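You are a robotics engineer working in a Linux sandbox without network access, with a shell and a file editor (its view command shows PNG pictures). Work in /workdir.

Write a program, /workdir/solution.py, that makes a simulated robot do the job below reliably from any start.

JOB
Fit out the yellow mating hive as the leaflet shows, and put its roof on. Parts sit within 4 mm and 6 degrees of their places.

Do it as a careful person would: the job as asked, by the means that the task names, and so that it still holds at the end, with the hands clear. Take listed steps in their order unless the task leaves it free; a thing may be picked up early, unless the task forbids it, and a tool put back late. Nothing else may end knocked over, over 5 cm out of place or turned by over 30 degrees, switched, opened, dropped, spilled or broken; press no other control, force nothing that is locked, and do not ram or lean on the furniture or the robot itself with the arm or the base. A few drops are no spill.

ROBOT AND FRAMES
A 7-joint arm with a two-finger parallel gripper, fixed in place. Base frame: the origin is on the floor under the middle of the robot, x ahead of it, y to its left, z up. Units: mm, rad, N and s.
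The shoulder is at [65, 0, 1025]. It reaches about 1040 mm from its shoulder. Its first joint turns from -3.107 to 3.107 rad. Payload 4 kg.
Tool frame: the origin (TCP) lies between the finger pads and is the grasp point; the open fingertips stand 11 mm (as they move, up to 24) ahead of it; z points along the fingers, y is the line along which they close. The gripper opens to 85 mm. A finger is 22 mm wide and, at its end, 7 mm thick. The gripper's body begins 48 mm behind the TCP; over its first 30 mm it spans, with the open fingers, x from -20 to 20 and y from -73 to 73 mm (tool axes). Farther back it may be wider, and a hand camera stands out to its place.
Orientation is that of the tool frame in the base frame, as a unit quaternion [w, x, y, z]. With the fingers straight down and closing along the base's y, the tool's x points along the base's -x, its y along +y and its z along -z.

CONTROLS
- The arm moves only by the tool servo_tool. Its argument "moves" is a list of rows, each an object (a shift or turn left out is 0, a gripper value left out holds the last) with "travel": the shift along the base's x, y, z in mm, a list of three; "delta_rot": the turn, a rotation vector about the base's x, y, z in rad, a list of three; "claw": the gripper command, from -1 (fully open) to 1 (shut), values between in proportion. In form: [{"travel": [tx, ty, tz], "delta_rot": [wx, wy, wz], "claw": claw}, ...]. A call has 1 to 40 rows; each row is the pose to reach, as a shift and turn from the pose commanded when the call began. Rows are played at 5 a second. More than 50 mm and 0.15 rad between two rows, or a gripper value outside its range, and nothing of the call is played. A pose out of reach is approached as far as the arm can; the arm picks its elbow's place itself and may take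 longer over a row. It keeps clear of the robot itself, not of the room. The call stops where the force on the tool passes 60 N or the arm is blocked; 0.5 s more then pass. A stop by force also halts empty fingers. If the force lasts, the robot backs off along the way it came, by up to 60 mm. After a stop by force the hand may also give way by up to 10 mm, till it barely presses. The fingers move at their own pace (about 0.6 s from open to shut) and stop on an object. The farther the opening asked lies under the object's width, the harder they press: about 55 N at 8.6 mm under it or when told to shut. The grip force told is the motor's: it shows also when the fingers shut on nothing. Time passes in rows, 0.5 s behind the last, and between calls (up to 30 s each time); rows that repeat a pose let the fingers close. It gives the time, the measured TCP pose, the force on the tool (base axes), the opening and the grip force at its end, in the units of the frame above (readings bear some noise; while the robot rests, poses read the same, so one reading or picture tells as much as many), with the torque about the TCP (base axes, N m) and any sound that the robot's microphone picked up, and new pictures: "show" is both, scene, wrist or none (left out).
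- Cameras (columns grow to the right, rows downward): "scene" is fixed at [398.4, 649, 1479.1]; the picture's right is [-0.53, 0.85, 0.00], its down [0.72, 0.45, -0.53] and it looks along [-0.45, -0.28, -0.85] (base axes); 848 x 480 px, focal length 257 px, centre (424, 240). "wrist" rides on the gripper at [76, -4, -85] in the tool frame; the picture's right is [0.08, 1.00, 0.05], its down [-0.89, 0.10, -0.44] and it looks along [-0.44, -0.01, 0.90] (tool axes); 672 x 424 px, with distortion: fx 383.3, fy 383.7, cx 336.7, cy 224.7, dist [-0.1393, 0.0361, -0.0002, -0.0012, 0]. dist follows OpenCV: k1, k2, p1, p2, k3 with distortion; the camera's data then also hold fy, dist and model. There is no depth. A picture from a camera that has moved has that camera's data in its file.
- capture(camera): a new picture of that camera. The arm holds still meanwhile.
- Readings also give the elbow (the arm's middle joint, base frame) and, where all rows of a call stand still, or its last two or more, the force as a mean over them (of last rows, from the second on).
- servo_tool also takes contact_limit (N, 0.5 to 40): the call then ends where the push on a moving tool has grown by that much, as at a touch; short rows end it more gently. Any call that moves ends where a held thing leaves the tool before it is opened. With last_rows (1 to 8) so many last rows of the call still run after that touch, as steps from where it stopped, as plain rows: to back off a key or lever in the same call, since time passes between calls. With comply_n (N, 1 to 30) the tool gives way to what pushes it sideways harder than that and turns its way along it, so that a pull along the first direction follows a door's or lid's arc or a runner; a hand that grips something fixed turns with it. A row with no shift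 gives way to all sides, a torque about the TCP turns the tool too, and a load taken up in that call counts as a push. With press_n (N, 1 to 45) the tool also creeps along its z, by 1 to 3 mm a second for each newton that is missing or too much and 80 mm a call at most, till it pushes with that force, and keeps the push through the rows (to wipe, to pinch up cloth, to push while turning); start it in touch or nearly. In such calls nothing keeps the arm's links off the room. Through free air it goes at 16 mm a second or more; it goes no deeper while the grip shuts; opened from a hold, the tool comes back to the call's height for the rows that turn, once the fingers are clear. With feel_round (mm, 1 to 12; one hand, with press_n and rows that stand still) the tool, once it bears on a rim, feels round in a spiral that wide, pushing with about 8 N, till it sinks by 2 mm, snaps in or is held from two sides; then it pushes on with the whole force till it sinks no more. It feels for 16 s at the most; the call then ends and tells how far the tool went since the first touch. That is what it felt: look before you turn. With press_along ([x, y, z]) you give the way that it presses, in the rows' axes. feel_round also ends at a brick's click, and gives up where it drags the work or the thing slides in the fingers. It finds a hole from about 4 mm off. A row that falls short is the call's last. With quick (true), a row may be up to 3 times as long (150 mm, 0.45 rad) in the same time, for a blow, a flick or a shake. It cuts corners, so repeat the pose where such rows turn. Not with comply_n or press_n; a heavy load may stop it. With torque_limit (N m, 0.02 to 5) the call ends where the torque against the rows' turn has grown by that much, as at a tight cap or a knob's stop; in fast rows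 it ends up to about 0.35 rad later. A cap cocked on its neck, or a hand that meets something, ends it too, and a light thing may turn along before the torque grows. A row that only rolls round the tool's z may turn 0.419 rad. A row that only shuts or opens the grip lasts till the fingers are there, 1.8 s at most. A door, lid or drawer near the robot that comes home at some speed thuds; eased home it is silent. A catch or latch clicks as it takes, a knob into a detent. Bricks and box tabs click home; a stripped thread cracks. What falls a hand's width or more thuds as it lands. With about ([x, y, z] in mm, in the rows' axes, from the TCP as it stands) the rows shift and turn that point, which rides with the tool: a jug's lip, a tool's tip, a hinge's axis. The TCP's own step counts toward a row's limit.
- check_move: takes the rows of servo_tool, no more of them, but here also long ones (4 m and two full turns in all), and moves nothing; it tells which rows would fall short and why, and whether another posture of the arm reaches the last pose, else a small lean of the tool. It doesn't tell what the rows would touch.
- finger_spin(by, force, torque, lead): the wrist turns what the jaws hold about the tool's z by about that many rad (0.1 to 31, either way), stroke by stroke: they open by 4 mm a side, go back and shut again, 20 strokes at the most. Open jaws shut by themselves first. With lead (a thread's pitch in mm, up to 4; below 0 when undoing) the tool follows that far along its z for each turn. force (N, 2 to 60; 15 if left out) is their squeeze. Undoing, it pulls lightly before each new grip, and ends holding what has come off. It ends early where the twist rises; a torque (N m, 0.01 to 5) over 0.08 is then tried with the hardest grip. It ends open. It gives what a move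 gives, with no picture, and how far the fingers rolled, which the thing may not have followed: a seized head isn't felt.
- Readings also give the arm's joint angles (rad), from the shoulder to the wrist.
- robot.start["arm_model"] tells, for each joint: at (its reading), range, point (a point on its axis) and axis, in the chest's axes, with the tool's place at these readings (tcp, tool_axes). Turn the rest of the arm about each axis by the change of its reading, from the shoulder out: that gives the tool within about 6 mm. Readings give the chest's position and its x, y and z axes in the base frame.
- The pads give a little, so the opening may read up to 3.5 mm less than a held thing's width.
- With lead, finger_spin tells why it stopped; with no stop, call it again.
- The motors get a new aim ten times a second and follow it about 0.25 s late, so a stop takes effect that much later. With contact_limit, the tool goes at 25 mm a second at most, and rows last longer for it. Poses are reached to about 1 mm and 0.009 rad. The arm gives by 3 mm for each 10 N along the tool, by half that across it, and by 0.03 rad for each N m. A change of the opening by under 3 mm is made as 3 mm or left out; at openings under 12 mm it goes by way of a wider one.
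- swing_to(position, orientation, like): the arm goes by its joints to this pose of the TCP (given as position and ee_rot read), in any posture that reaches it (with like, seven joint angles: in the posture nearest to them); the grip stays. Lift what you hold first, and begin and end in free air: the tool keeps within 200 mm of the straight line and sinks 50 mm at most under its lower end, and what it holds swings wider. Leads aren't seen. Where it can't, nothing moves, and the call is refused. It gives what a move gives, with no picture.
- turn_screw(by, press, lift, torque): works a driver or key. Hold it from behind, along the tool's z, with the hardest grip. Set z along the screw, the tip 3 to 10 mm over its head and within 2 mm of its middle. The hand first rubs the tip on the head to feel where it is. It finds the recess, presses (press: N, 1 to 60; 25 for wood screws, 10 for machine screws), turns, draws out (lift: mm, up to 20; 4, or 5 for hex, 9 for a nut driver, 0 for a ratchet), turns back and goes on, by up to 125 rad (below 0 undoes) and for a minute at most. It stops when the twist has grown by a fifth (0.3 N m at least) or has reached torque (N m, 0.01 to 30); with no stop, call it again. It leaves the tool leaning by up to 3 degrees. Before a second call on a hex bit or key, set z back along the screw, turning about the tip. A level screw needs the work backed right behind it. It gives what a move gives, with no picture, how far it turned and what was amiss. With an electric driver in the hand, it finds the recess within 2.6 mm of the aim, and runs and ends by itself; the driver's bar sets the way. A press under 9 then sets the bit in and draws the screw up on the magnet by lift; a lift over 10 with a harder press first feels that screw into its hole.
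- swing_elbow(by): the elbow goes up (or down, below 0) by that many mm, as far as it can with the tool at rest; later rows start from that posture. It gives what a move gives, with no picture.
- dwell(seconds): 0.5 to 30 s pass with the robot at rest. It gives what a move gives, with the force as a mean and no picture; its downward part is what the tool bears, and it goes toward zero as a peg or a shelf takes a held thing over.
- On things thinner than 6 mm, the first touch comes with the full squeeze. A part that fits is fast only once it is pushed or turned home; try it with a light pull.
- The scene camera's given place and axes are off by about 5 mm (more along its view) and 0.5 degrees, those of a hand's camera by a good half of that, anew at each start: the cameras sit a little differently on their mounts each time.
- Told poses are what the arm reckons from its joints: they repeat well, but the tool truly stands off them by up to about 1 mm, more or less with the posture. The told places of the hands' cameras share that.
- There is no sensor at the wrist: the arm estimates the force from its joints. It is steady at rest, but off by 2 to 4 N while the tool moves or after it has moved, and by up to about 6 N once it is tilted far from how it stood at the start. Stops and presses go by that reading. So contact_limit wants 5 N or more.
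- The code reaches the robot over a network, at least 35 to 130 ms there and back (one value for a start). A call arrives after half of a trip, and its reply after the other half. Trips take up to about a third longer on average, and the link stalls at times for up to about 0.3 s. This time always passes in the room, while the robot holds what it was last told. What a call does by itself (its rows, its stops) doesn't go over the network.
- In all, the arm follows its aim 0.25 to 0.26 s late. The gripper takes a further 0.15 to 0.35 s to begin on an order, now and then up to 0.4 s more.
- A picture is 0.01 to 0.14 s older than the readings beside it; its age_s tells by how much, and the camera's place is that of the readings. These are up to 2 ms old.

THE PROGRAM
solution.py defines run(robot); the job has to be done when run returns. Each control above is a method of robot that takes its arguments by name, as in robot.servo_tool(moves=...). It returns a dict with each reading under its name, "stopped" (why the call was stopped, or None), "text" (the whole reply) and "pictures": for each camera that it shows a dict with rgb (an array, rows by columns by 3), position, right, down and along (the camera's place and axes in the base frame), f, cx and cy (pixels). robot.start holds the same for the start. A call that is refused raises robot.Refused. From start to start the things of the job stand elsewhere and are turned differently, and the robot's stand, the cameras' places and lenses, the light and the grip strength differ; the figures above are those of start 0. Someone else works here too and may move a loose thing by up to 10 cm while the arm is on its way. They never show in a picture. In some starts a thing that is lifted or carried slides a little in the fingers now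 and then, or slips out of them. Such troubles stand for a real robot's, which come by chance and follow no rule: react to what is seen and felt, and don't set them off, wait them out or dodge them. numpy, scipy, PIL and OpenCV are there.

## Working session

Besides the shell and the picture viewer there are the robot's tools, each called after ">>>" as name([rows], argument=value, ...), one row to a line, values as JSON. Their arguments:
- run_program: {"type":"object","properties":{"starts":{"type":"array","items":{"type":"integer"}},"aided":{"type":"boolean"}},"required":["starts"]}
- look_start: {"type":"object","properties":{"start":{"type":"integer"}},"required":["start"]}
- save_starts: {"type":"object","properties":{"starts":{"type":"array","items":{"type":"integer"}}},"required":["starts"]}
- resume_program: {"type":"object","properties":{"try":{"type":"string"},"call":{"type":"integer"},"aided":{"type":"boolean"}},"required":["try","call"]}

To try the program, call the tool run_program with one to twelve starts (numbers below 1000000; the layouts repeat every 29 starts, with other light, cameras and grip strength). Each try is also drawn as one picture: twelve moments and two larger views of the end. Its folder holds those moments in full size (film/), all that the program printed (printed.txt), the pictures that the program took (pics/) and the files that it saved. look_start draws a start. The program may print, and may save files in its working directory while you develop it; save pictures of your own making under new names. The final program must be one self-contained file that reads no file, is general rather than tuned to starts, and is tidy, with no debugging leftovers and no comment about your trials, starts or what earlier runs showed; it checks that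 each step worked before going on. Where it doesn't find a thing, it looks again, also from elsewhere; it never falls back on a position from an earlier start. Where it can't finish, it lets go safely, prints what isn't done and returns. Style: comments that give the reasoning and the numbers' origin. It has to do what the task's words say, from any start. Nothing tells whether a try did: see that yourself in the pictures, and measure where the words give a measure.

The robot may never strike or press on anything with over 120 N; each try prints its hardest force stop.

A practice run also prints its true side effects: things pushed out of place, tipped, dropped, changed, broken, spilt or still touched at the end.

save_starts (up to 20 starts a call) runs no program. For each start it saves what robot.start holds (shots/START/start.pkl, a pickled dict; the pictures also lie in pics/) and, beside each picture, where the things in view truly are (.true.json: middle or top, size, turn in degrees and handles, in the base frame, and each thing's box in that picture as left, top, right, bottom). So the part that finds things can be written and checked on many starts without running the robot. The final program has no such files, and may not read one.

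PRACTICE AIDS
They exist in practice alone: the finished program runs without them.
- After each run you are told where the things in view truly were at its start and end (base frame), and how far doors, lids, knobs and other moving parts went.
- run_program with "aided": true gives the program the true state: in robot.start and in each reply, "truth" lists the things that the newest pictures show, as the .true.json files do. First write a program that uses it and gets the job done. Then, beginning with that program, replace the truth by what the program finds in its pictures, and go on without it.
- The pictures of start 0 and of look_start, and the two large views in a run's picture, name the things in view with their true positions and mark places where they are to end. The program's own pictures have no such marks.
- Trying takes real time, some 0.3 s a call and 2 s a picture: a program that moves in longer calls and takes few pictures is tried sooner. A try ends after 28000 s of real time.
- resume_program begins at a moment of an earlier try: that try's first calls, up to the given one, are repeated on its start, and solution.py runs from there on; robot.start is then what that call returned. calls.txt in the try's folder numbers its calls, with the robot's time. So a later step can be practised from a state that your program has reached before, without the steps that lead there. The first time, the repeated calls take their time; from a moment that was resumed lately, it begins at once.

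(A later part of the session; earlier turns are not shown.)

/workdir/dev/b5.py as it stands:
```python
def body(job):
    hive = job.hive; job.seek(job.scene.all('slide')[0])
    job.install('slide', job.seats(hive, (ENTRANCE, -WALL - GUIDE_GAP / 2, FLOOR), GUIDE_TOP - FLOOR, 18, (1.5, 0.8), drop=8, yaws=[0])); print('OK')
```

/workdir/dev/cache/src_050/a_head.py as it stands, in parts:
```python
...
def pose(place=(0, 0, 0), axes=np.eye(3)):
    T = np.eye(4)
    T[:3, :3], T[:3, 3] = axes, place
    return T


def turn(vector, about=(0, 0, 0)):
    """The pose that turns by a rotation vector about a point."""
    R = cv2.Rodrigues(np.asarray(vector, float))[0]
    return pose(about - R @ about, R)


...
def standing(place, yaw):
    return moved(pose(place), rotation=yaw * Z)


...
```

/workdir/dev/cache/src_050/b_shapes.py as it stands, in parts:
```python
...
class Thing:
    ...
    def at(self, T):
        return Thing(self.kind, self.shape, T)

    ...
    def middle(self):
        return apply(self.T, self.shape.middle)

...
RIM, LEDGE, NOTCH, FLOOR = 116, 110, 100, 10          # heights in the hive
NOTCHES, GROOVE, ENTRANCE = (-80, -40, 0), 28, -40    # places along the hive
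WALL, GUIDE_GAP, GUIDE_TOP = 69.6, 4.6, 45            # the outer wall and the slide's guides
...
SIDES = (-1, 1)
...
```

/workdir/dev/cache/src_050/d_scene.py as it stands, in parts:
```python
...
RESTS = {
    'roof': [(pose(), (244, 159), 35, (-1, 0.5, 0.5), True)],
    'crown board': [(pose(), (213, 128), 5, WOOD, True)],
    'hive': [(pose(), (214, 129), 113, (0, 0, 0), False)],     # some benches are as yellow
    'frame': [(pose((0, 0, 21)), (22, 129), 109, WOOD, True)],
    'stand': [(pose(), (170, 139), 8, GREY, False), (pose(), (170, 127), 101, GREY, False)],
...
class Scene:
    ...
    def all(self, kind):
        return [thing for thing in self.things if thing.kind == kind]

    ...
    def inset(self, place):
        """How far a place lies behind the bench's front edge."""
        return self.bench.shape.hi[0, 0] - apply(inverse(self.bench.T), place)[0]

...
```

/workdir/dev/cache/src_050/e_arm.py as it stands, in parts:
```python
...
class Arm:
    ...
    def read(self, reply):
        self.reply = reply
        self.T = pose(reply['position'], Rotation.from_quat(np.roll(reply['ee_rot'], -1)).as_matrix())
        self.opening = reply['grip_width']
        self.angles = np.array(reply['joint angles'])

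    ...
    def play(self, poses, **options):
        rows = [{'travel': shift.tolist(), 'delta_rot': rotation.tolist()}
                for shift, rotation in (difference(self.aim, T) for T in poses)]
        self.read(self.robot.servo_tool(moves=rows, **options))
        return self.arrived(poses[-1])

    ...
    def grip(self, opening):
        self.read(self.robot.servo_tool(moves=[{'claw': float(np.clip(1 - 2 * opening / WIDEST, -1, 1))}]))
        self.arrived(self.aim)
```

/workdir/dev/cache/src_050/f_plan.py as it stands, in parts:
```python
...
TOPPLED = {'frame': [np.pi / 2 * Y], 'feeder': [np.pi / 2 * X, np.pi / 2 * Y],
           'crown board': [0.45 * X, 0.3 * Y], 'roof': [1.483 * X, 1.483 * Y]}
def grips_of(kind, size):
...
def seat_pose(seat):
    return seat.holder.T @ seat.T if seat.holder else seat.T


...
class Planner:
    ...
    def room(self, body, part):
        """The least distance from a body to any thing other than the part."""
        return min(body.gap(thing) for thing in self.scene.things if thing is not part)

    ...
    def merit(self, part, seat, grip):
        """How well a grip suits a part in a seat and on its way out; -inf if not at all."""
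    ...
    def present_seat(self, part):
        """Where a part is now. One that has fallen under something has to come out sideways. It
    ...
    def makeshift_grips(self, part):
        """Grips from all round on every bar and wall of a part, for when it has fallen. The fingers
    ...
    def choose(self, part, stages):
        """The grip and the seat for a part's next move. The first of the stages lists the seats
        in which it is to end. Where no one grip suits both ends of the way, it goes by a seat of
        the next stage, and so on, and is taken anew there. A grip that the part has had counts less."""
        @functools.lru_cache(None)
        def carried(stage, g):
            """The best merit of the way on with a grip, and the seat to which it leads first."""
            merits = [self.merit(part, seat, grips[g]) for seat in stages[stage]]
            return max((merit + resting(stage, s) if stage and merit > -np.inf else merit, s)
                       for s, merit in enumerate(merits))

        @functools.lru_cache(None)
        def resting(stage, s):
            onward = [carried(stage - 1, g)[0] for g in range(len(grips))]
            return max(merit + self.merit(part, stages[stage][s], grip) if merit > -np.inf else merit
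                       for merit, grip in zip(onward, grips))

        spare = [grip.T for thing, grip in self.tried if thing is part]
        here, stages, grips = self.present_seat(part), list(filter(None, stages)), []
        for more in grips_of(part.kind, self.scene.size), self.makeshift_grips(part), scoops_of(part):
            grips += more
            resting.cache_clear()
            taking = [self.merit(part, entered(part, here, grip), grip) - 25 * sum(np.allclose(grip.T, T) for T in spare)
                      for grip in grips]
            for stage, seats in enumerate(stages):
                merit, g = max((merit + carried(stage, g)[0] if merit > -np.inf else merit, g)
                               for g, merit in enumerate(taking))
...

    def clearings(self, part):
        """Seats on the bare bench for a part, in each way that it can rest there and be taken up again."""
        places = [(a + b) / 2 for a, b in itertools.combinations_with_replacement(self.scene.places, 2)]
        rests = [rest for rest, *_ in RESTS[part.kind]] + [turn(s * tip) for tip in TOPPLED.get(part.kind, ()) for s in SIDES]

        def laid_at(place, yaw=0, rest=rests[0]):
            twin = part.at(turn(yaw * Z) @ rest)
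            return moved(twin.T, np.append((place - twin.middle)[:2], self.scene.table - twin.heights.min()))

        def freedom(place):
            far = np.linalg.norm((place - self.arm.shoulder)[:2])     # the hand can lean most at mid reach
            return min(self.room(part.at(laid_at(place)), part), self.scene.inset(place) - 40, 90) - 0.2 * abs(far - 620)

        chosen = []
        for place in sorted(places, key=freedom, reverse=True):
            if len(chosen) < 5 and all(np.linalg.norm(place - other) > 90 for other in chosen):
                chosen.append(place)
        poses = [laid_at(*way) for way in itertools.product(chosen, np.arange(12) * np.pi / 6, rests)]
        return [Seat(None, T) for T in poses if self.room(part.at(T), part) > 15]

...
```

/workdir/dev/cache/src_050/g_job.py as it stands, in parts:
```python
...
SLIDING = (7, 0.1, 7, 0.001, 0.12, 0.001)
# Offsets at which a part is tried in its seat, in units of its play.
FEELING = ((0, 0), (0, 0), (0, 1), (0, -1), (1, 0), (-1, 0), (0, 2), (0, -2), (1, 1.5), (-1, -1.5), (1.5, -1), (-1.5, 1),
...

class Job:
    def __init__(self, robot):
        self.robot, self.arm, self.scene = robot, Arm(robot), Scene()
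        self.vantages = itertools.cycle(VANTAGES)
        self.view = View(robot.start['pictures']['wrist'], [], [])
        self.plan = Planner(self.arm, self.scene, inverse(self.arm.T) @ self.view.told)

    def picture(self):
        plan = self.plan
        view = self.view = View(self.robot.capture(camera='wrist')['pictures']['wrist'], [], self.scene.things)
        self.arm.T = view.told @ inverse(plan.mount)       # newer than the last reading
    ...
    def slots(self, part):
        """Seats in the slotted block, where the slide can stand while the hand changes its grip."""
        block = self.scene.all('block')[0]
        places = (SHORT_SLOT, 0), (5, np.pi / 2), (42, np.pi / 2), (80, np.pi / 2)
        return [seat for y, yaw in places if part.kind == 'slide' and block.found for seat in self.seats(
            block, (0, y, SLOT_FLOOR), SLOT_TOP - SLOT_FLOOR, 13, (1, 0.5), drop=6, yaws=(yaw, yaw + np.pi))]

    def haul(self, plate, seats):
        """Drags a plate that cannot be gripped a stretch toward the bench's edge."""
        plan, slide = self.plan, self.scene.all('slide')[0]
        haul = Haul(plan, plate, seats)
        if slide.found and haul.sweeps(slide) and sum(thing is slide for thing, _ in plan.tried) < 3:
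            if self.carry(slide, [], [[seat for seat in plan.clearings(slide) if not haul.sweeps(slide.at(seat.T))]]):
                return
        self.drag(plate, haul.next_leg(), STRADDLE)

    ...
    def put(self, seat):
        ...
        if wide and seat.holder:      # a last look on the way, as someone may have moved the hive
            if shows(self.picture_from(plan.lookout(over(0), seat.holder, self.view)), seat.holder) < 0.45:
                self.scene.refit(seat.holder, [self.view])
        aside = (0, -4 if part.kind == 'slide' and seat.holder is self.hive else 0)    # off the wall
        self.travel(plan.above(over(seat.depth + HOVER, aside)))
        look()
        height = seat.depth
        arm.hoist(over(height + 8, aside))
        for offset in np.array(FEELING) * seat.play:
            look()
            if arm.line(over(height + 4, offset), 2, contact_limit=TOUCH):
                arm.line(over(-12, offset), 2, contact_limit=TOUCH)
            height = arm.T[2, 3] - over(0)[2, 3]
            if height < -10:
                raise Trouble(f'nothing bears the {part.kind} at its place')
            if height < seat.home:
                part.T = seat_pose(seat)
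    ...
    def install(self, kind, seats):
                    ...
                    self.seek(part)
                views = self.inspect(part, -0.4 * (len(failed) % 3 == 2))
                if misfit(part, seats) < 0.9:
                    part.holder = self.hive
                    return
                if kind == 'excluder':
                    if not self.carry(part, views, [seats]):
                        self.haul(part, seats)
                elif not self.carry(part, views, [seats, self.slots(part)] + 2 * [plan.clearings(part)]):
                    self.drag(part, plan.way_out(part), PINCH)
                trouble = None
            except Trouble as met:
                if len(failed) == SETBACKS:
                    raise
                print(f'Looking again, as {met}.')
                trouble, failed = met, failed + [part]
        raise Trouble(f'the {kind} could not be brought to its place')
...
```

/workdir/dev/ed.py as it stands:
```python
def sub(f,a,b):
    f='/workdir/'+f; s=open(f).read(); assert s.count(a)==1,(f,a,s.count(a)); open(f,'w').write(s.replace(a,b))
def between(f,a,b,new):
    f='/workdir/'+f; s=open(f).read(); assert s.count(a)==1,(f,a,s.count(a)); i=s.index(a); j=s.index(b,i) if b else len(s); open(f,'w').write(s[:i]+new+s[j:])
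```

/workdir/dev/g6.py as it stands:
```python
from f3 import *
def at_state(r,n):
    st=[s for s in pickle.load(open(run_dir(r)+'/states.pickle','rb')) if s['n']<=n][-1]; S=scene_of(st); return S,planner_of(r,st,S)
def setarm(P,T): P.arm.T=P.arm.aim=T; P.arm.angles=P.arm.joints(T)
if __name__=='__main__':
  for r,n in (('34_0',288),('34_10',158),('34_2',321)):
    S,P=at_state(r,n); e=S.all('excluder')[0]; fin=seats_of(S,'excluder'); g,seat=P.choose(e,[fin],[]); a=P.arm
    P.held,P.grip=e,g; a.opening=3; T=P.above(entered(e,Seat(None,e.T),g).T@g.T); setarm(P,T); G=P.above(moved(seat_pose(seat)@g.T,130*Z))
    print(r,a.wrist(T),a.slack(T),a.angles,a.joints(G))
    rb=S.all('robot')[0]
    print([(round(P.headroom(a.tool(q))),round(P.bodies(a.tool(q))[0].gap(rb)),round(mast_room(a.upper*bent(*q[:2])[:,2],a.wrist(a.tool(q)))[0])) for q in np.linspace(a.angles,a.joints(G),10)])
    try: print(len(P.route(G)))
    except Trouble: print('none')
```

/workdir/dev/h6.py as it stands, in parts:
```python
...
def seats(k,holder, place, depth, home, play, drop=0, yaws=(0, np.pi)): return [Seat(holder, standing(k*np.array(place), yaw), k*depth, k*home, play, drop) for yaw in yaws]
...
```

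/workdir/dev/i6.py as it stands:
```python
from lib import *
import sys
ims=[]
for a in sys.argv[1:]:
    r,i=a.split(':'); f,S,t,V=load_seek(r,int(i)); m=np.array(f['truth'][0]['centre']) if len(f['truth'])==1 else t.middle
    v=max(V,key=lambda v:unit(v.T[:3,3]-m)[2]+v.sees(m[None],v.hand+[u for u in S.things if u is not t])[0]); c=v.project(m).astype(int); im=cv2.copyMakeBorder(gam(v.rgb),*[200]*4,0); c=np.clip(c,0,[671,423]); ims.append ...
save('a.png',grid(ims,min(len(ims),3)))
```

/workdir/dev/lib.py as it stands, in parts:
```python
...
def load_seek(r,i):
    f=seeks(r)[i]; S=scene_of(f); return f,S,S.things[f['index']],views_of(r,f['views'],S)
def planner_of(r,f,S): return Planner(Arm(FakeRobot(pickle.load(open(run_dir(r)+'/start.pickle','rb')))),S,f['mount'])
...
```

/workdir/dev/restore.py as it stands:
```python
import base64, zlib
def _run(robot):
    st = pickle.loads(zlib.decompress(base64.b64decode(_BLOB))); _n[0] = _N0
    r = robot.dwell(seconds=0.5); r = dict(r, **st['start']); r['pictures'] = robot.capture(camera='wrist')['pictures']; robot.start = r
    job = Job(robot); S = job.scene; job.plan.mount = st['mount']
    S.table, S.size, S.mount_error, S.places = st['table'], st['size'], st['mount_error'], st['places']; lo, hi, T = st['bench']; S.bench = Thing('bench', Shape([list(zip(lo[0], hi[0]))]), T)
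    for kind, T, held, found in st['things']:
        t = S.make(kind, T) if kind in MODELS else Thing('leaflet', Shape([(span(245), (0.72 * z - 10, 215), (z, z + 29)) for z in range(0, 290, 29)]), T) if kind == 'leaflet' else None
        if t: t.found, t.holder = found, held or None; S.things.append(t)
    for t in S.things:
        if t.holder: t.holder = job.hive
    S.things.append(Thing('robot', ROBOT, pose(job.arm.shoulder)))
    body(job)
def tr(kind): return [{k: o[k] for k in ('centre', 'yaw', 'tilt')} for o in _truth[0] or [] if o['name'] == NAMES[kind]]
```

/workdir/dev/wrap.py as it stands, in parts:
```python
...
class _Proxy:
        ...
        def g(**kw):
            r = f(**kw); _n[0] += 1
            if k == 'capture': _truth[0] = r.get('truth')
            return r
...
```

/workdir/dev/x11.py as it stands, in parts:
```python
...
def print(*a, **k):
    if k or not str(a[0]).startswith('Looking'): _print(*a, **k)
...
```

```bash
cd /workdir && sh dev/lg.sh 050 && grep -n -E "passe|60 N|force" runs/050_start122/log.txt | cut -c1-260 | head; cd dev; export OMP_NUM_THREADS=1; python i6.py 50_122:0 50_122:1 50_122:2 50_122:4 50_122:8 50_122:15
```

```text
== 117 |ex >h !!SLIP!! hunt0(.05 o6 T1 e3 T2) >h !!SLIP!! hunt1(.03 o3 T2 e1 T2) hunt2(.07 o0 T2 e1 T2) >h 0 >h -6 |fe >h 3 |fr >h 5 |fr >h -2 |fr >h -2 |sl >b hold(0,0,-1|-2) hold(1,-0,-2|2) 19 hold(-2,0,3|0) 23 25 hold(4,-0,-3|1) -1 >h -1 |cr >h -0 |ro >h !!fit80 roof r.take 0.76(387) 0.80(368) 0.15(210) ERR -6.3,-10.2,-0.1/0.3!! update(roof True 0.76 moved 87) >h 0 END real 1200 cpu 188 calls 452
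== 118 |ex >h 1 |fe >h 0 |fr >h 5 |fr >h -0 |fr >h -0 |sl >b 1 >h hold(0,-0,0|-2) hold(-0,-0,0|2) 0 |cr >h -0 |ro >h -1 END real 926 cpu 108 calls 341
== 119 |ex >h 0 |fe >h 0 |fr >h 5 |fr >h -0 |fr >h -1 |sl >b -1 >h -0 |cr >h -1 |ro >h -1 END real 914 cpu 106 calls 336
== 120 |ex >h !!SLIP!! hunt0(.04 o1 T1 e2 T0) |fe >h 0 |fr >h 4 |fr >h -0 |fr >h -0 |sl >b 3 >h hold(-0,-0,-3|-0) -1 |cr >h -0 |ro >h -1 END real 982 cpu 131 calls 349
== 121 |ex >h 0 |fe >h 0 |fr >h 5 |fr >h -1 |fr >h -1 |sl >N -0 >b 1 >h -0 |cr >h 0 |ro >h -0 END real 970 cpu 112 calls 364
== 122 |ex >h 5 |fe >h 0 |fr >h 4 |fr >h -1 |fr >h -1 |sl >N(33+51) !!SLIP!! hunt0(.13 o105 T93 e1 T93) hunt1(.13 o0 T93 e2 T93) DRAG hunt2(.16 o5 T94 e1 T93 block) DRAG hunt3(.18 o5 T95 e1 T94) DRAG hunt4(.17 o6 T96 e1 T95) DRAG <#315  9: the force on the tool passed its limit at 60 N (the readi> hunt5(.15 o10 T90 e2 T90) DRAG hunt6(.18 o5 T90 e1 T90) DRAG hunt7(.19 o3 T91 e2 T90) DRAG hunt8(.16 o4 T90 e2 T90) DRAG hunt9(.16 o2 T90 e2 T90 roof) DRAG hunt10(.17 o4 T90 e1 T90 roof) DRAG hunt11(.18 o4 T90 e1 T90) DRAG hunt12(.16 o3 T90 e1 T90) DRAG hunt13(.18 o3 T90 e2 T90) DRAG hunt14(.18 o3 T90 e2 T90 roof) DRAG hunt15(.17 o4 T90 e2 T90 roof) DRAG hunt16(.14 o5 T90 e1 T90) DRAG hunt17(.17 o1
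== 123 |ex >h hold(-1,0,-3|-0) 3 |fe >h 1 |fr >h 4 |fr >h -1 |fr >h 5 |sl >b !!SLIP!! hunt0(.20 o42 T90 e1 T90) >N !!the fingers shut to 0.0 mm on the slide!! update(slide True 0.75 moved 98) >N 0 >h 7 |cr >h 0 |ro >h -1 END real 1031 cpu 137 calls 384
== 124 |ex >h 1 |fe >h !!SLIP!! hunt0(.13 o11 T0 e1 T0) >h hold(-0,-0,-3|-0) 0 |fr >h 4 |fr >h -1 |fr >h -1 |sl >N 0 >b 0 >h -1 |cr >h !!fit62 crown board r.take 0.79(229) 0.80(229) 0.02(208) ERR 80.1,-56.1,0.9/0.3!! update(crown board True 0.80 moved 97) >h -0 |ro >h -0 END real 1093 cpu 151 calls 404
== 125 |ex >h 3 |fe >h 0 |fr >h(115+43) 4 |fr >h -2 |fr >h -2 |sl >N 4 >b 1 >h -0 |cr >h -0 |ro >h -1 END real 938 cpu 107 calls 357
== 126 update(excluder True 0.23 moved 1046; block True 0.79 moved 706) |ex >h -0 |fe >h 0 |fr >h 4 |fr >h -1 |fr >h -2 |sl >b -1 >h -1 |cr >h hold(0,-0,-7|-0) 0 |ro >h 0 END real 882 cpu 107 calls 308
== 127 |ex >h 0 |fe >h 0 |fr >h 4 |fr >h -3 |fr >h -1 |sl >N -0 >b -0 >h -0 |cr >h !!SLIP!! hunt0( o1 T0 e0 T0) >h hold(-0,-0,-7|-0) -0 |ro >h -0 END real 1010 cpu 134 calls 372
== 128 |ex >h 5 |fe >h !!fit9 feeder r.take 0.67(239) 0.75(240) 0.20(267) ERR -11.8,56.9,-0.5/-0.7!! update(feeder True 0.70 moved 61) >h 0 |fr >h 4 |fr >h -1 |fr >h -0 |sl >b 0 >h(96+44) hold(1,0,-7|-0) hold(2,-0,3|-3) -3 |cr >h -0 |ro >h -0 END real 878 cpu 112 calls 331
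364:   #315 t957 play [  73.  663.  775.] e [-3.7  3.6 -4.1] [ 12.2   8.  -30.5] F [1.6, -0.3, -3.0] w 11.9 stopped in row 9: the force on the tool passed its limit at 60 N (the readings are from after the stop)
```

View /workdir/v/a.png

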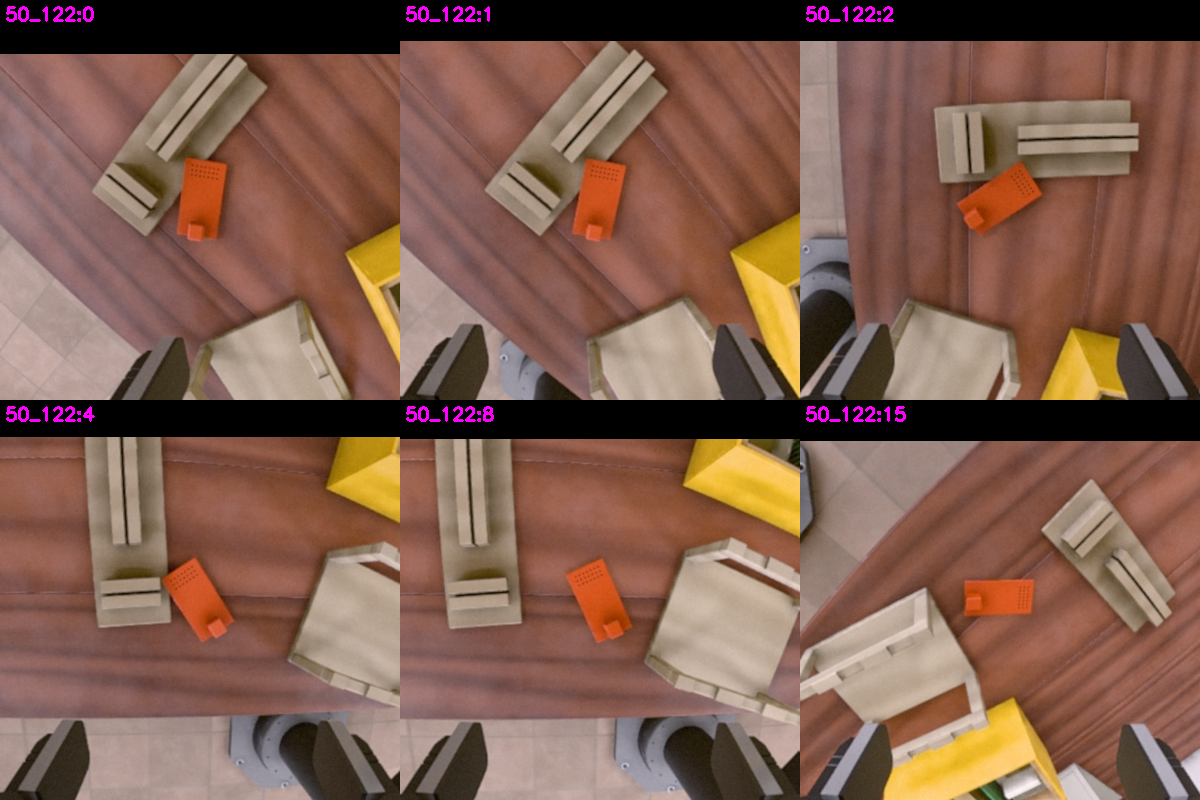

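```bash
cd /workdir && sed -n 356,367p runs/050_start122/log.txt | cut -c1-220; grep -h "seen excluder" runs/050_start117/log.txt; grep -m1 -B1 -A1 "choose 33" runs/050_start122/log.txt | cut -c1-150; cd dev; export OMP_NUM_THREADS=1; cat h6.py; cat > j8.py <<'E'
from g6 import *
def fin(J): return J.seats(J.hive,(ENTRANCE,-WALL-GUIDE_GAP/2,FLOOR),GUIDE_TOP-FLOOR,18,(1.5,.8),drop=8,yaws=[0])
r,i='50_122',8
f,S,t,V=load_seek(r,i); P=planner_of(r,f,S); t.found=True; J=Job.__new__(Job); J.scene=S; J.plan=P
G=grips_of('slide',S.size); M=list(P.makeshift_grips(t))
def name(g): return '%.0f/%.0f%s'%(np.degrees(np.arctan2(g.T[1,2],-g.T[2,2])),g.width,'+-'[g.T[0,1]<0])
def ok(seat,GG): return ' '.join('%s:%.0f'%(name(g),m) for g in GG if (m:=P.merit(t,seat,g))>-np.inf)
print('hive',ok(fin(J)[0],G),'|',ok(fin(J)[0],M))
for s in J.slots(t): print('slot',np.linalg.norm((seat_pose(s)[:3,3]-P.arm.shoulder)[:2]).round(),ok(s,G[:30]))
print('here',ok(P.present_seat(t),G))
C=P.clearings(t); print(len(C),{tuple(t.at(c.T).middle[:2].round().tolist()) for c in C})
print({name(g) for c in C for g in G[:30] if P.merit(t,c,g)>-np.inf})
E
sed -i "s/'+-'\[g.T\[0,1\]<0\]/'+-'[int(g.T[0,1]<0)]/" j8.py; python j8.py
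```

```text
  fit49 slide r.inspect [306, 309] 0.74(80) 0.75(75) [0.1 0.0 0.1 | 0.0 -0.1 -0.0] ERR -1.2,-0.4,0.3/-0.0 tilt 95
  fit50 slide f.inspect [306, 309] 0.74(80) 0.75(75) [-0.0 0.0 0.0 | 0.0 -0.0 -0.0] ERR -1.2,-0.4,0.3/0.0 tilt 95
DRAG slide cpu 475
   #310 t936 grip [  14.  634.  940.] e [-0.2  0.2  0.1] [ 2.   1.6 -0.8] F [3.4, 0.7, -0.7] w 11.9
   #311 t940 swun [  46.  646.  909.] e [-0.5  0.1  0.4] [-0.5 -1.2  1.2] F [2.6, 0.7, -0.3] w 11.9
   #312 t943 swun [  55.  672.  902.] e [-0.1 -0.4 -0.7] [-2. -0.  4.] F [2.5, -0.2, -1.8] w 11.9
   #313 t948 play [  55.  671.  798.] e [ 0.4 -0.9 -0.5] [-2.  0.  4.] F [2.2, 1.9, -1.4] w 11.9
   #314 t954 play [  55.  672.  779.] e [ 0.4  0.1  8.2] [ 0.  0.  4.] F [2.5, -0.7, -0.1] w 11.9 stopped in row 26: TOUCH
   #315 t957 play [  73.  663.  775.] e [-3.7  3.6 -4.1] [ 12.2   8.  -30.5] F [1.6, -0.3, -3.0] w 11.9 stopped in row 9: the force on the tool passed its limit at 60 N (the readings are from after the stop)
   #316 t958 play [  73.  664.  805.] e [ 0.4  0.5  0. ] [ 0.6 -1.9 -0. ] F [1.3, -0.4, -2.4] w 11.9
   #317 t963 play [  74.  663.  903.] e [ 0.5 -0.5 -0.1] [ 0.  -0.   1.9] F [3.0, 0.0, -3.6] w 11.9
   #318 t965 grip [  74.  663.  903.] e [ 0.6 -0.5 -0.3] [ 0.  0.  0.] F [3.0, 0.0, -3.6] w 85.3
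  seen excluder [28.3 -1.4 3.7 | 0.8 -0.0 -179.8] /k [28.4 -1.4  3.7]
  seen excluder [27.5 0.3 9.7 | -0.2 -0.2 179.9] /k [ 27.6   0.3   9.7]
  fit41 slide f.inspect [187, 190] 0.73(74) 0.73(70) [0.0 -0.3 -0.1 | 0.0 -0.0 0.1] ERR -1.0,0.3,0.2/0.0 tilt 76
  choose 33+51 [  7.3  11.6  74.7] lean 85 w 49 False None
TAKE slide cpu 89
from g6 import *
def seats(k,holder, place, depth, home, play, drop=0, yaws=(0, np.pi)): return [Seat(holder, standing(k*np.array(place), yaw), k*depth, k*home, play, drop) for yaw in yaws]
def stats(P,R):
    a=P.arm; S=P.scene; Q=[q for x,y in zip([a.angles]+R,R) for q in np.linspace(x,y,12)]; M=np.array([P.bodies(a.tool(q))[1].middle for q in Q]); B=apply(inverse(S.bench.T),M)
    return 'n%d len%.0f up%.0f in%.0f m%.0f'%(len(R),np.linalg.norm(np.diff(M[:,:2],axis=0),axis=1).sum(),M[:,2].max()-S.table,min((S.bench.shape.hi[0]-B)[:,:2].min(),(B-S.bench.shape.lo[0])[:,1].min()),min(map(a.mast_room,Q)))
for d in sorted(glob.glob('/workdir/runs/03[57]_start*'))[int(sys.argv[1])::2]:
    r=d.split('/')[-1][1:].replace('start',''); n=int([l for l in open(d+'/log.txt').read().split('TAKE slide')[0].split('\n') if l.startswith('   #')][-1].split()[0][1:])
    S,P=at_state(r,n); a=P.arm; t=S.all('slide')[0]; h=S.all('hive')[0]; b=S.all('block')[0]; k=S.size
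    slots = [seat for y, yaw in ((SHORT_SLOT, 0), (5, np.pi / 2), (42, np.pi / 2), (80, np.pi / 2)) for seat in seats(k,b, (0, y, SLOT_FLOOR), SLOT_TOP - SLOT_FLOOR, 13, (1, 0.5), 6, (yaw, yaw + np.pi))]
    fin=seats(k,h, (ENTRANCE, -WALL - GUIDE_GAP / 2, FLOOR), GUIDE_TOP - FLOOR, 18, (1.5, 0.8), 8, [0]); out=[]
    for _ in range(4):
        P.held=None; g,seat=P.choose(t,[fin,slots]+2*[P.clearings(t)]); P.held,P.grip=t,g; a.opening=g.width
        T=P.above(t.T@g.T); setarm(P,T); G=P.above(moved(seat_pose(seat)@g.T,(seat.depth+HOVER)*Z)); R=P.route(G)
        i=[np.allclose(x[0],R[0]) and len(x)==len(R) for x in P.routes(G)].index(True)
        out.append('[%d %s M%.0f]'%(i,stats(P,R),P.merit(t,seat,g))); t.T=seat_pose(seat)
        if seat.holder is h: break
    print(r,*out)
hive -22/15-:16 -22/15+:16 -15/15-:45 -15/15+:40 -10/15-:65 -10/15+:61 | 
slot 730.0 10/15-:105 10/15+:105 20/15-:116 20/15+:116 30/15-:112 30/15+:112 40/15-:107 40/15+:107 50/15-:102 50/15+:102 60/15-:92 60/15+:92 75/15-:66 75/15+:66
slot 730.0 -22/15-:83 -22/15+:83 -15/15-:79 -15/15+:79 -10/15-:61 -10/15+:61
slot 782.0 20/15-:88 20/15+:88 30/15-:115 30/15+:115 40/15-:112 40/15+:112 50/15-:106 50/15+:106 60/15-:94 60/15+:100
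slot 782.0 
slot 809.0 30/15-:87 30/15+:87 40/15-:107 40/15+:107 50/15-:89 50/15+:106 60/15+:100
slot 809.0 
slot 838.0 40/15-:66 40/15+:66 50/15-:89 50/15+:91 60/15+:95
slot 838.0 
here 90/15-:85 90/15+:84 110/15-:45 110/15+:45
113 {(257.0, 754.0), (586.0, 245.0), (604.0, 74.0), (309.0, 354.0), (112.0, 667.0)}
{'40/15+', '75/15-', '90/15-', '110/15-', '30/15-', '10/15-', '60/15+', '90/15+', '40/15-', '130/15+', '110/15+', '130/15-', '20/15-', '30/15+', '60/15-', '50/15-', '50/15+', '10/15+', '75/15+', '20/15+'}
```

```bash
cd /workdir/dev; export OMP_NUM_THREADS=1; cat > j9.py <<'E'
from g6 import *
def fin(J): return J.seats(J.hive,(ENTRANCE,-WALL-GUIDE_GAP/2,FLOOR),GUIDE_TOP-FLOOR,18,(1.5,.8),drop=8,yaws=[0])
def layouts():
    L={}
    for d in sorted(glob.glob('/workdir/runs/03[5-9]*_start*')+glob.glob('/workdir/runs/0[45]0_start*')):
        s=int(d.split('start')[1]); txt=open(d+'/log.txt').read()
        if s!=111 and 'TAKE slide' in txt and 'MEASURED' in txt:
            L[s%29]='%d_%d'%(int(os.path.basename(d)[:3]),s),int([l for l in txt.split('TAKE slide')[0].split('\n') if l.startswith('   #')][-1].split()[0][1:])
    return sorted(L.items())
def job_at(r,n):
    S,P=at_state(r,n); J=Job.__new__(Job); J.scene=S; J.plan=P; return J,S,P
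if __name__=='__main__':
  for k,(r,n) in layouts()[int(sys.argv[1])::2]:
    J,S,P=job_at(r,n); t=S.all('slide')[0]; rng=np.random.default_rng(k); c=t.middle; out=''; t0=time.time()
    for face in (0,1):
        for _ in range(4):
            while True:
                rest=RESTS['slide'][face][0]; t.T=standing((*(c[:2]+rng.normal(size=2)*90),S.table),rng.uniform(0,6.28))@pose(S.size*rest[:3,3],rest[:3,:3])
                if P.room(t,t)>0 and S.inset(t.middle)>15: break
            g,seat=P.choose(t,[fin(J),J.slots(t)]+2*[P.clearings(t)])
            if g: out+=seat.holder.kind[0] if seat.holder else 'N'
            else: out+='?' if P.choose(t,[P.clearings(t)])[0] else 'x'
        out+=' '
    print(k,out,round(time.time()-t0),end='; ',flush=True)
E
(python j9.py 0 > /tmp/a0 2>&1 &  python j9.py 1 > /tmp/a1 2>&1; wait); cat /tmp/a0 /tmp/a1
```

```text
0 bbNN hhhb  16; 2 bbbb hNhh  9; 4 NNNN NNNh  50; 6 xNxx ???x  192; 8 bbxx NbbN  17; 10 bbbb bbbb  6; 12 xxNb bNNb  32; 14 bbNb hbNN  13; 16 bNxN hNNN  29; 18 NNbx NNbb  24; 20 bbbN NNNb  19; 22 bbbb hhxh  8; 24 bNNN bNbN  30; 26 bbbx NhbN  11; 28 bbbb hNbN  9; 1 bbbb bNNb  36; 3 NNNN hNxh  56; 5 NbNb NhNh  50; 7 bbbb bbNb  8; 9 Nbbx NNNN  33; 11 NbNN NbNN  19; 13 bbbN NhNh  17; 15 bNxb Nhbb  14; 17 NNNb hNNh  53; 19 bxbb xNbN  15; 21 xxxb xhNx  15; 23 NxNx hbNN  14; 25 bNNb bNNN  21; 27 NbbN NNNN  48; 
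```

```bash
cd /workdir && export OMP_NUM_THREADS=1 && cat > /tmp/e1.py <<'E'
import sys; sys.path.insert(0,'/workdir/dev')
from ed import *
sub('src/f_plan.py','''    def clearings(self, part):
        """Seats on the bare bench for a part, in each way that it can rest there and be taken up again."""
        places = [(a + b) / 2 for a, b in itertools.combinations_with_replacement(self.scene.places, 2)]
        rests = [rest for rest, *_ in RESTS[part.kind]] + [turn(s * tip) for tip in TOPPLED.get(part.kind, ()) for s in SIDES]
''','''    def clearings(self, part, rests=()):
        """Seats on the bare bench for a part, turned as given, or else in each way that it can rest
        there and be taken up again."""
        places = [(a + b) / 2 for a, b in itertools.combinations_with_replacement(self.scene.places, 2)]
        toppled = [turn(s * tip) for tip in TOPPLED.get(part.kind, ()) for s in SIDES]
        rests = rests or [rest for rest, *_ in RESTS[part.kind]] + toppled
''')
sub('src/g_job.py','''    def haul(self, plate, seats):''','''    def stopovers(self, part):
        """The stages by which a part may go, the last one first. The slide is turned over by standing
        it up with a slight lean: let go, it tips onto its knob and can then be gripped from behind."""
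        tipping = self.plan.clearings(part, [turn(0.08 * X)]) if part.kind == 'slide' else []
        return [self.slots(part)] + 2 * [self.plan.clearings(part)] + [tipping]

    def haul(self, plate, seats):''')
sub('src/g_job.py',"[seats, self.slots(part)] + 2 * [plan.clearings(part)]","[seats, *self.stopovers(part)]")
E
python /tmp/e1.py; cd dev; cat > k1.py <<'E'
from j9 import *
for i in (1,8):
    r='50_122'; f,S,t,V=load_seek(r,i); P=planner_of(r,f,S); t.found=True; J=Job.__new__(Job); J.scene=S; J.plan=P; t0=time.time()
    g,seat=P.choose(t,[fin(J),*J.stopovers(t)]); print(f['n'],g and (g.T[:3,3],g.T[:3,2],g.width,seat.T[:3,3],seat.T[:3,1],P.merit(t,seat,g)),time.time()-t0)
E
python k1.py
```

```text
220 None 67.24261569976807
402 (array([ -0.  , -31.73,  72.47]), array([ 0.  ,  0.97, -0.26]), np.float64(15.499433069927012), array([604.06,  85.25, 748.26]), array([0.  , 1.  , 0.08]), np.float64(6.642916879445764)) 127.88182806968689
```

```bash
cd /workdir && export OMP_NUM_THREADS=1 && cat > /tmp/e1.py <<'E'
import sys; sys.path.insert(0,'/workdir/dev')
from ed import *
between('src/f_plan.py','''        @functools.lru_cache(None)
        def carried(stage, g):''','''        spare = [grip.T for thing''','''        def suits(seat, g):
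            if (id(seat), g) not in known:
                known[id(seat), g] = self.merit(part, seat, grips[g])
            return known[id(seat), g]

        @functools.lru_cache(None)
        def carried(stage, g):
            """The best merit of the way on with a grip, and the seat to which it leads first."""
            merits = [suits(seat, g) for seat in stages[stage]]
            return max((merit + resting(stage, s) if stage and merit > -np.inf else merit, s)
                       for s, merit in enumerate(merits))

        @functools.lru_cache(None)
        def resting(stage, s):
            merits = [suits(stages[stage][s], g) for g in range(len(grips))]
            return max(merit + carried(stage - 1, g)[0] if merit > -np.inf else merit
                       for g, merit in enumerate(merits))

''')
sub('src/f_plan.py',"here, stages, grips = self.present_seat(part), list(filter(None, stages)), []","here, stages, grips, known = self.present_seat(part), list(filter(None, stages)), [], {}")
sub('src/g_job.py','''        return [self.slots(part)] + 2 * [self.plan.clearings(part)] + [tipping]''','''        clearings = self.plan.clearings(part)
        return self.slots(part), clearings, clearings, tipping, tipping and clearings''')
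E
python /tmp/e1.py; cd dev; python k1.py; cat > k2.py <<'E'
from j9 import *
for k,(r,n) in layouts()[::3]:
    J,S,P=job_at(r,n); t=S.all('slide')[0]; t0=time.time(); g,seat=P.choose(t,[fin(J),*J.stopovers(t)]); print(k,seat.holder and seat.holder.kind,'%.1f'%(time.time()-t0),end='; ')
E
python k2.py
```

```text
220 (array([  0.  , -28.98,  77.11]), array([ 0.  ,  0.97, -0.26]), np.float64(15.499433069927012), array([292.5 , 774.54, 749.59]), array([-0., -0., -1.]), np.float64(74.35041753320317)) 36.58949899673462
402 (array([  0.  , -26.95,  72.65]), array([ 0.,  1., -0.]), np.float64(15.499433069927012), array([146.77, 687.28, 749.59]), array([-0., -0., -1.]), np.float64(87.8496187555356)) 35.70785641670227
0 None 19.4; 3 block 1.6; 6 None 17.6; 9 None 4.0; 12 block 1.3; 15 None 24.5; 18 None 1.8; 21 block 0.9; 24 None 17.3; 27 block 1.7; 
```

```bash
cd /workdir/dev && export OMP_NUM_THREADS=1 && python mkres.py 50_122 220 b5.py
```

```text
state at 220
```

>>> resume_program(try="050_start122", call=220, aided=true)

```text
start 122: the program ran to its end; ended at 1000 s after 216 calls; force stops 0; side effects: none; picture: runs/051_start122/film.png
truly, at the start (base frame, mm): hive body middle [372.0, 601.0, 804.0], turned 118.0 degrees; wax frame middle [154.0, 552.0, 811.0], turned 115.0 degrees; wax frame middle [176.0, 504.0, 811.0], turned 115.0 degrees; wax frame middle [198.0, 456.0, 811.0], turned 115.0 degrees; queen excluder middle [98.0, 813.0, 800.0], turned -42.0 degrees; entrance slide middle [258.0, 754.0, 751.0], turned -122.0 degrees; fondant feeder middle [605.0, 74.0, 792.0], turned 180.0 degrees; crown board middle [445.0, 204.0, 757.0], turned -50.0 degrees; hive roof middle [568.0, 415.0, 773.0], turned -135.0 degrees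; frame stand middle [176.0, 504.0, 798.0], turned -65.0 degrees
truly, at the end (base frame, mm): hive body middle [373.0, 602.0, 804.0], turned 118.0 degrees; wax frame middle [360.0, 596.0, 811.0], turned -62.0 degrees; wax frame middle [379.0, 561.0, 811.0], turned 118.0 degrees; wax frame middle [396.0, 526.0, 811.0], turned -62.0 degrees; queen excluder middle [347.0, 620.0, 804.0], turned -62.0 degrees; entrance slide middle [448.0, 597.0, 797.0], turned 118.0 degrees; fondant feeder middle [330.0, 654.0, 802.0], turned 118.0 degrees; crown board middle [445.0, 204.0, 757.0], turned -50.0 degrees; hive roof middle [568.0, 415.0, 773.0], turned -135.0 degrees; frame stand middle [176.0, 504.0, 798.0], turned -65.0 degrees; mating hive leaflet middle [637.0, 689.0, 885.0], turned -47.0 degrees; slotted block middle [71.0, 784.0, 761.0], turned -42.0 degrees
Looking again, as the slide was not found.
OK
```

```bash
cd /workdir && sh dev/lg.sh 051; grep -E "choose|TOUCH" runs/051_start122/log.txt | cut -c1-150
```

```text
== 122 hunt0(.13 o0 T93 e1 T93) |sl >N -0 >N 0 !!fit6 slide r.inspect 0.15(69) 0.15(61) ERR 0.8,3.3,34.9/-0.2!! !!fit7 slide r.inspect 0.09(70) 0.05(75) ERR -5.3,6.4,37.2/0.0!! !!the slide was not found!! update(slide True 0.82 moved 36) >b hold(0,-0,-6|6) 22 22 0 >h(80+44) hold(4,-0,-6|1) 27 26 26 26 27 27 26 27 25 27 27 27 -4 END real 463 cpu 126 calls 436
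  choose 90+74 [  0.  -29.   77.1] lean 75 w 15 True None
   #251 t641 play [ 226.  736.  778.] e [  0.5   0.5  11.8] [ 7.  -1.6 -0.1] F [1.2, 1.6, -0.3] w 15.6 stopped in row 7: TOUCH
  choose 89+101 [  0.  -26.8  85.8] lean 40 w 15 True None
   #279 t728 play [ 597.  225.  832.] e [ 0.1 -0.2 12.4] [-0.8  2.3  2.9] F [1.6, -1.3, -0.4] w 15.6 stopped in row 6: TOUCH
  choose 110+96 [  0.   12.   76.2] lean 55 w 43 True block
   #344 t864 play [  15.  721.  854.] e [  0.4   0.   33.7] [ 4.5 -3.3 -4. ] F [0.8, -0.8, -0.3] w 42.5 stopped in row 6: TOUCH
   #348 t869 play [  15.  721.  854.] e [ 0.5 -0.4 33.8] [-0.2  0.4 -1.3] F [1.2, -0.2, 0.5] w 42.5 stopped in row 5: TOUCH
   #352 t876 play [  16.  722.  833.] e [ 0.2 -0.2 12.5] [-1.3  2.5 -2.4] F [1.6, 0.7, 1.3] w 42.5 stopped in row 16: TOUCH
  choose 80+44 [  0.  -12.3  89.3] lean 15 w 15 True hive
   #380 t930 play [ 452.  601.  880.] e [-0.6  0.4 38.8] [-1.   2.1  1.6] F [1.3, -0.7, -0.3] w 15.6 stopped in row 9: TOUCH
   #384 t934 play [ 452.  601.  880.] e [-0.4  0.1 38.4] [-1.1  1.2  1.3] F [2.1, 0.7, -1.1] w 15.6 stopped in row 6: TOUCH
   #388 t938 play [ 452.  601.  880.] e [-0.3  0.4 38.4] [-1.8  2.6  3.2] F [2.1, -0.8, -1.5] w 15.6 stopped in row 7: TOUCH
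   #392 t943 play [ 454.  601.  880.] e [  0.3   0.3  38.2] [-2.3  3.   1.3] F [2.5, 0.2, 0.2] w 15.6 stopped in row 6: TOUCH
   #396 t948 play [ 452.  602.  880.] e [  0.1   0.5  38.9] [-0.2  0.8  1.8] F [0.2, 1.2, -2.2] w 15.6 stopped in row 6: TOUCH
   #400 t952 play [ 454.  600.  880.] e [  0.1   0.5  38.8] [ 1.2  2.3  2.1] F [1.7, 0.3, 0.4] w 15.6 stopped in row 6: TOUCH
   #404 t958 play [ 452.  600.  880.] e [  0.2   0.5  38.1] [-2.   0.7  1.8] F [1.9, 0.0, -1.7] w 15.6 stopped in row 7: TOUCH
   #408 t962 play [ 454.  601.  880.] e [ 0.3 -0.2 38.8] [ 0.6 -0.9  2.3] F [1.7, -0.8, 0.2] w 15.6 stopped in row 5: TOUCH
   #412 t967 play [ 452.  601.  879.] e [ 0.1 -0.1 37.3] [-2.5 -0.9 -0.4] F [2.7, 0.4, -0.7] w 15.6 stopped in row 5: TOUCH
   #416 t972 play [ 454.  600.  880.] e [  0.1   0.2  38.7] [ 2.   0.5  1.3] F [1.6, 1.0, 0.1] w 15.6 stopped in row 4: TOUCH
   #420 t976 play [ 452.  603.  880.] e [  0.1   0.1  38.8] [-0.1 -0.7  1.6] F [3.2, -0.3, -0.6] w 15.6 stopped in row 6: TOUCH
   #424 t981 play [ 453.  598.  880.] e [-0.2 -0.  38.8] [ 0.  -0.9  1.7] F [3.8, 0.4, -2.6] w 15.6 stopped in row 7: TOUCH
   #428 t989 play [ 450.  600.  849.] e [-0.3  0.4  7.9] [ 0.8 -1.1  1.3] F [2.2, 1.1, 0.6] w 15.6 stopped in row 21: TOUCH
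```

View /workdir/runs/051_start122/film.png

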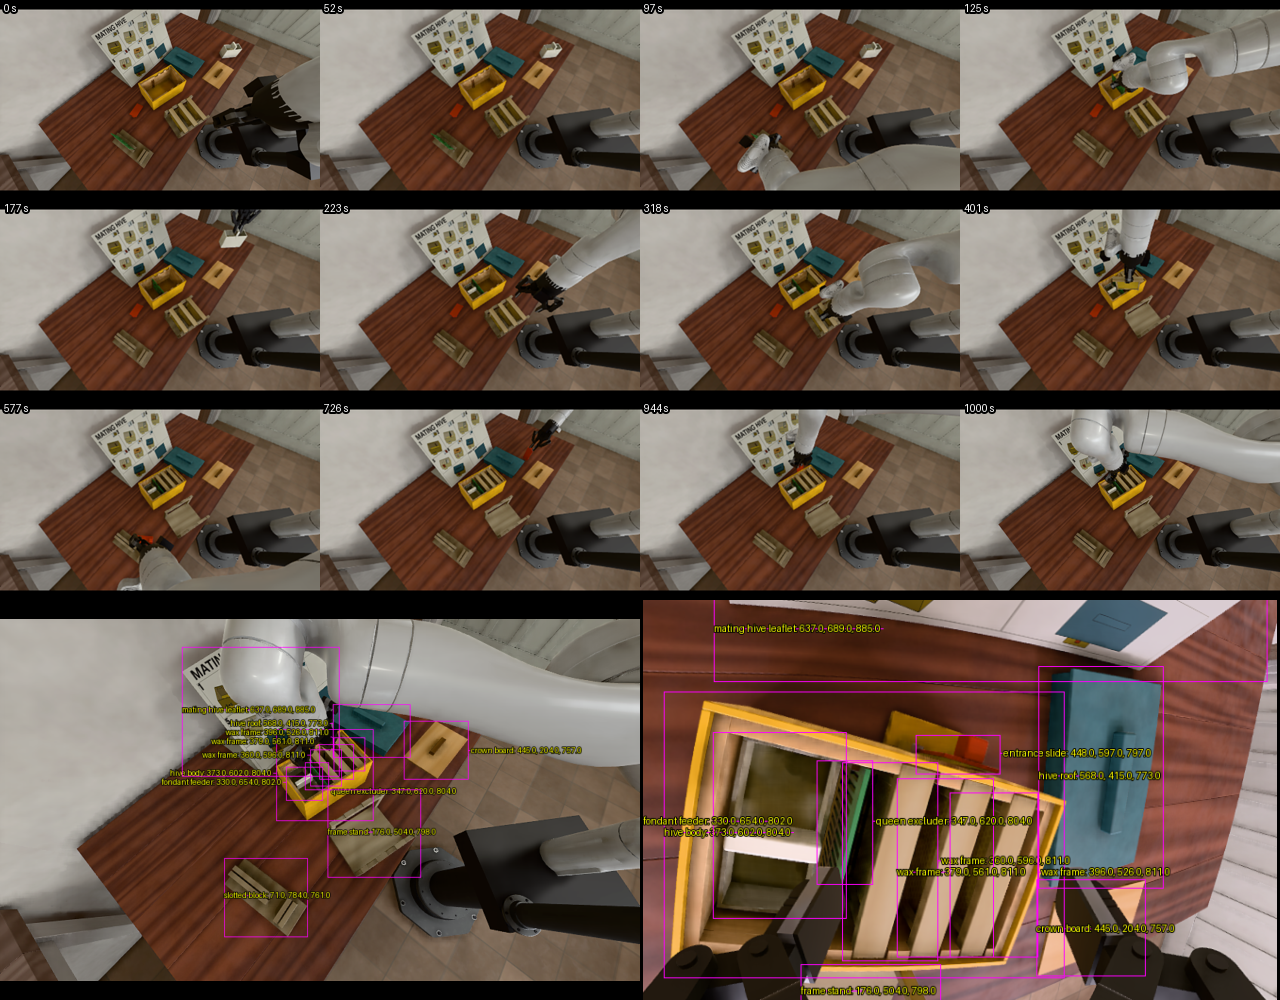

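```bash
cd /workdir && cat > /tmp/e1.py <<'E'
import sys; sys.path.insert(0,'/workdir/dev')
from ed import *
between('src/g_job.py','# Offsets at which a part is tried','\n\nclass Job','''# Offsets at which a part is tried in its seat, in units of its play. The widest are for the slide,
# whose lower end swings out by up to 7 mm if it turns by 5 degrees in the fingers.
FEELING = np.array([np.multiply(s, offset) for offset in (
    (0, 0), (0, 1), (1, 0), (0, 2), (1, 1.5), (0, 3), (1.5, -1), (0, 4), (2, 0.5), (0, 5.5), (0, 7), (0, 9)) for s in (1, -1)])
''')
sub('src/g_job.py',"for offset in np.array(FEELING) * seat.play:","for offset in np.clip(FEELING * seat.play, -7, 7):")
E
python /tmp/e1.py && ./build.sh && cp -r src dev/cache/src_052
```

```text
(no output)
```

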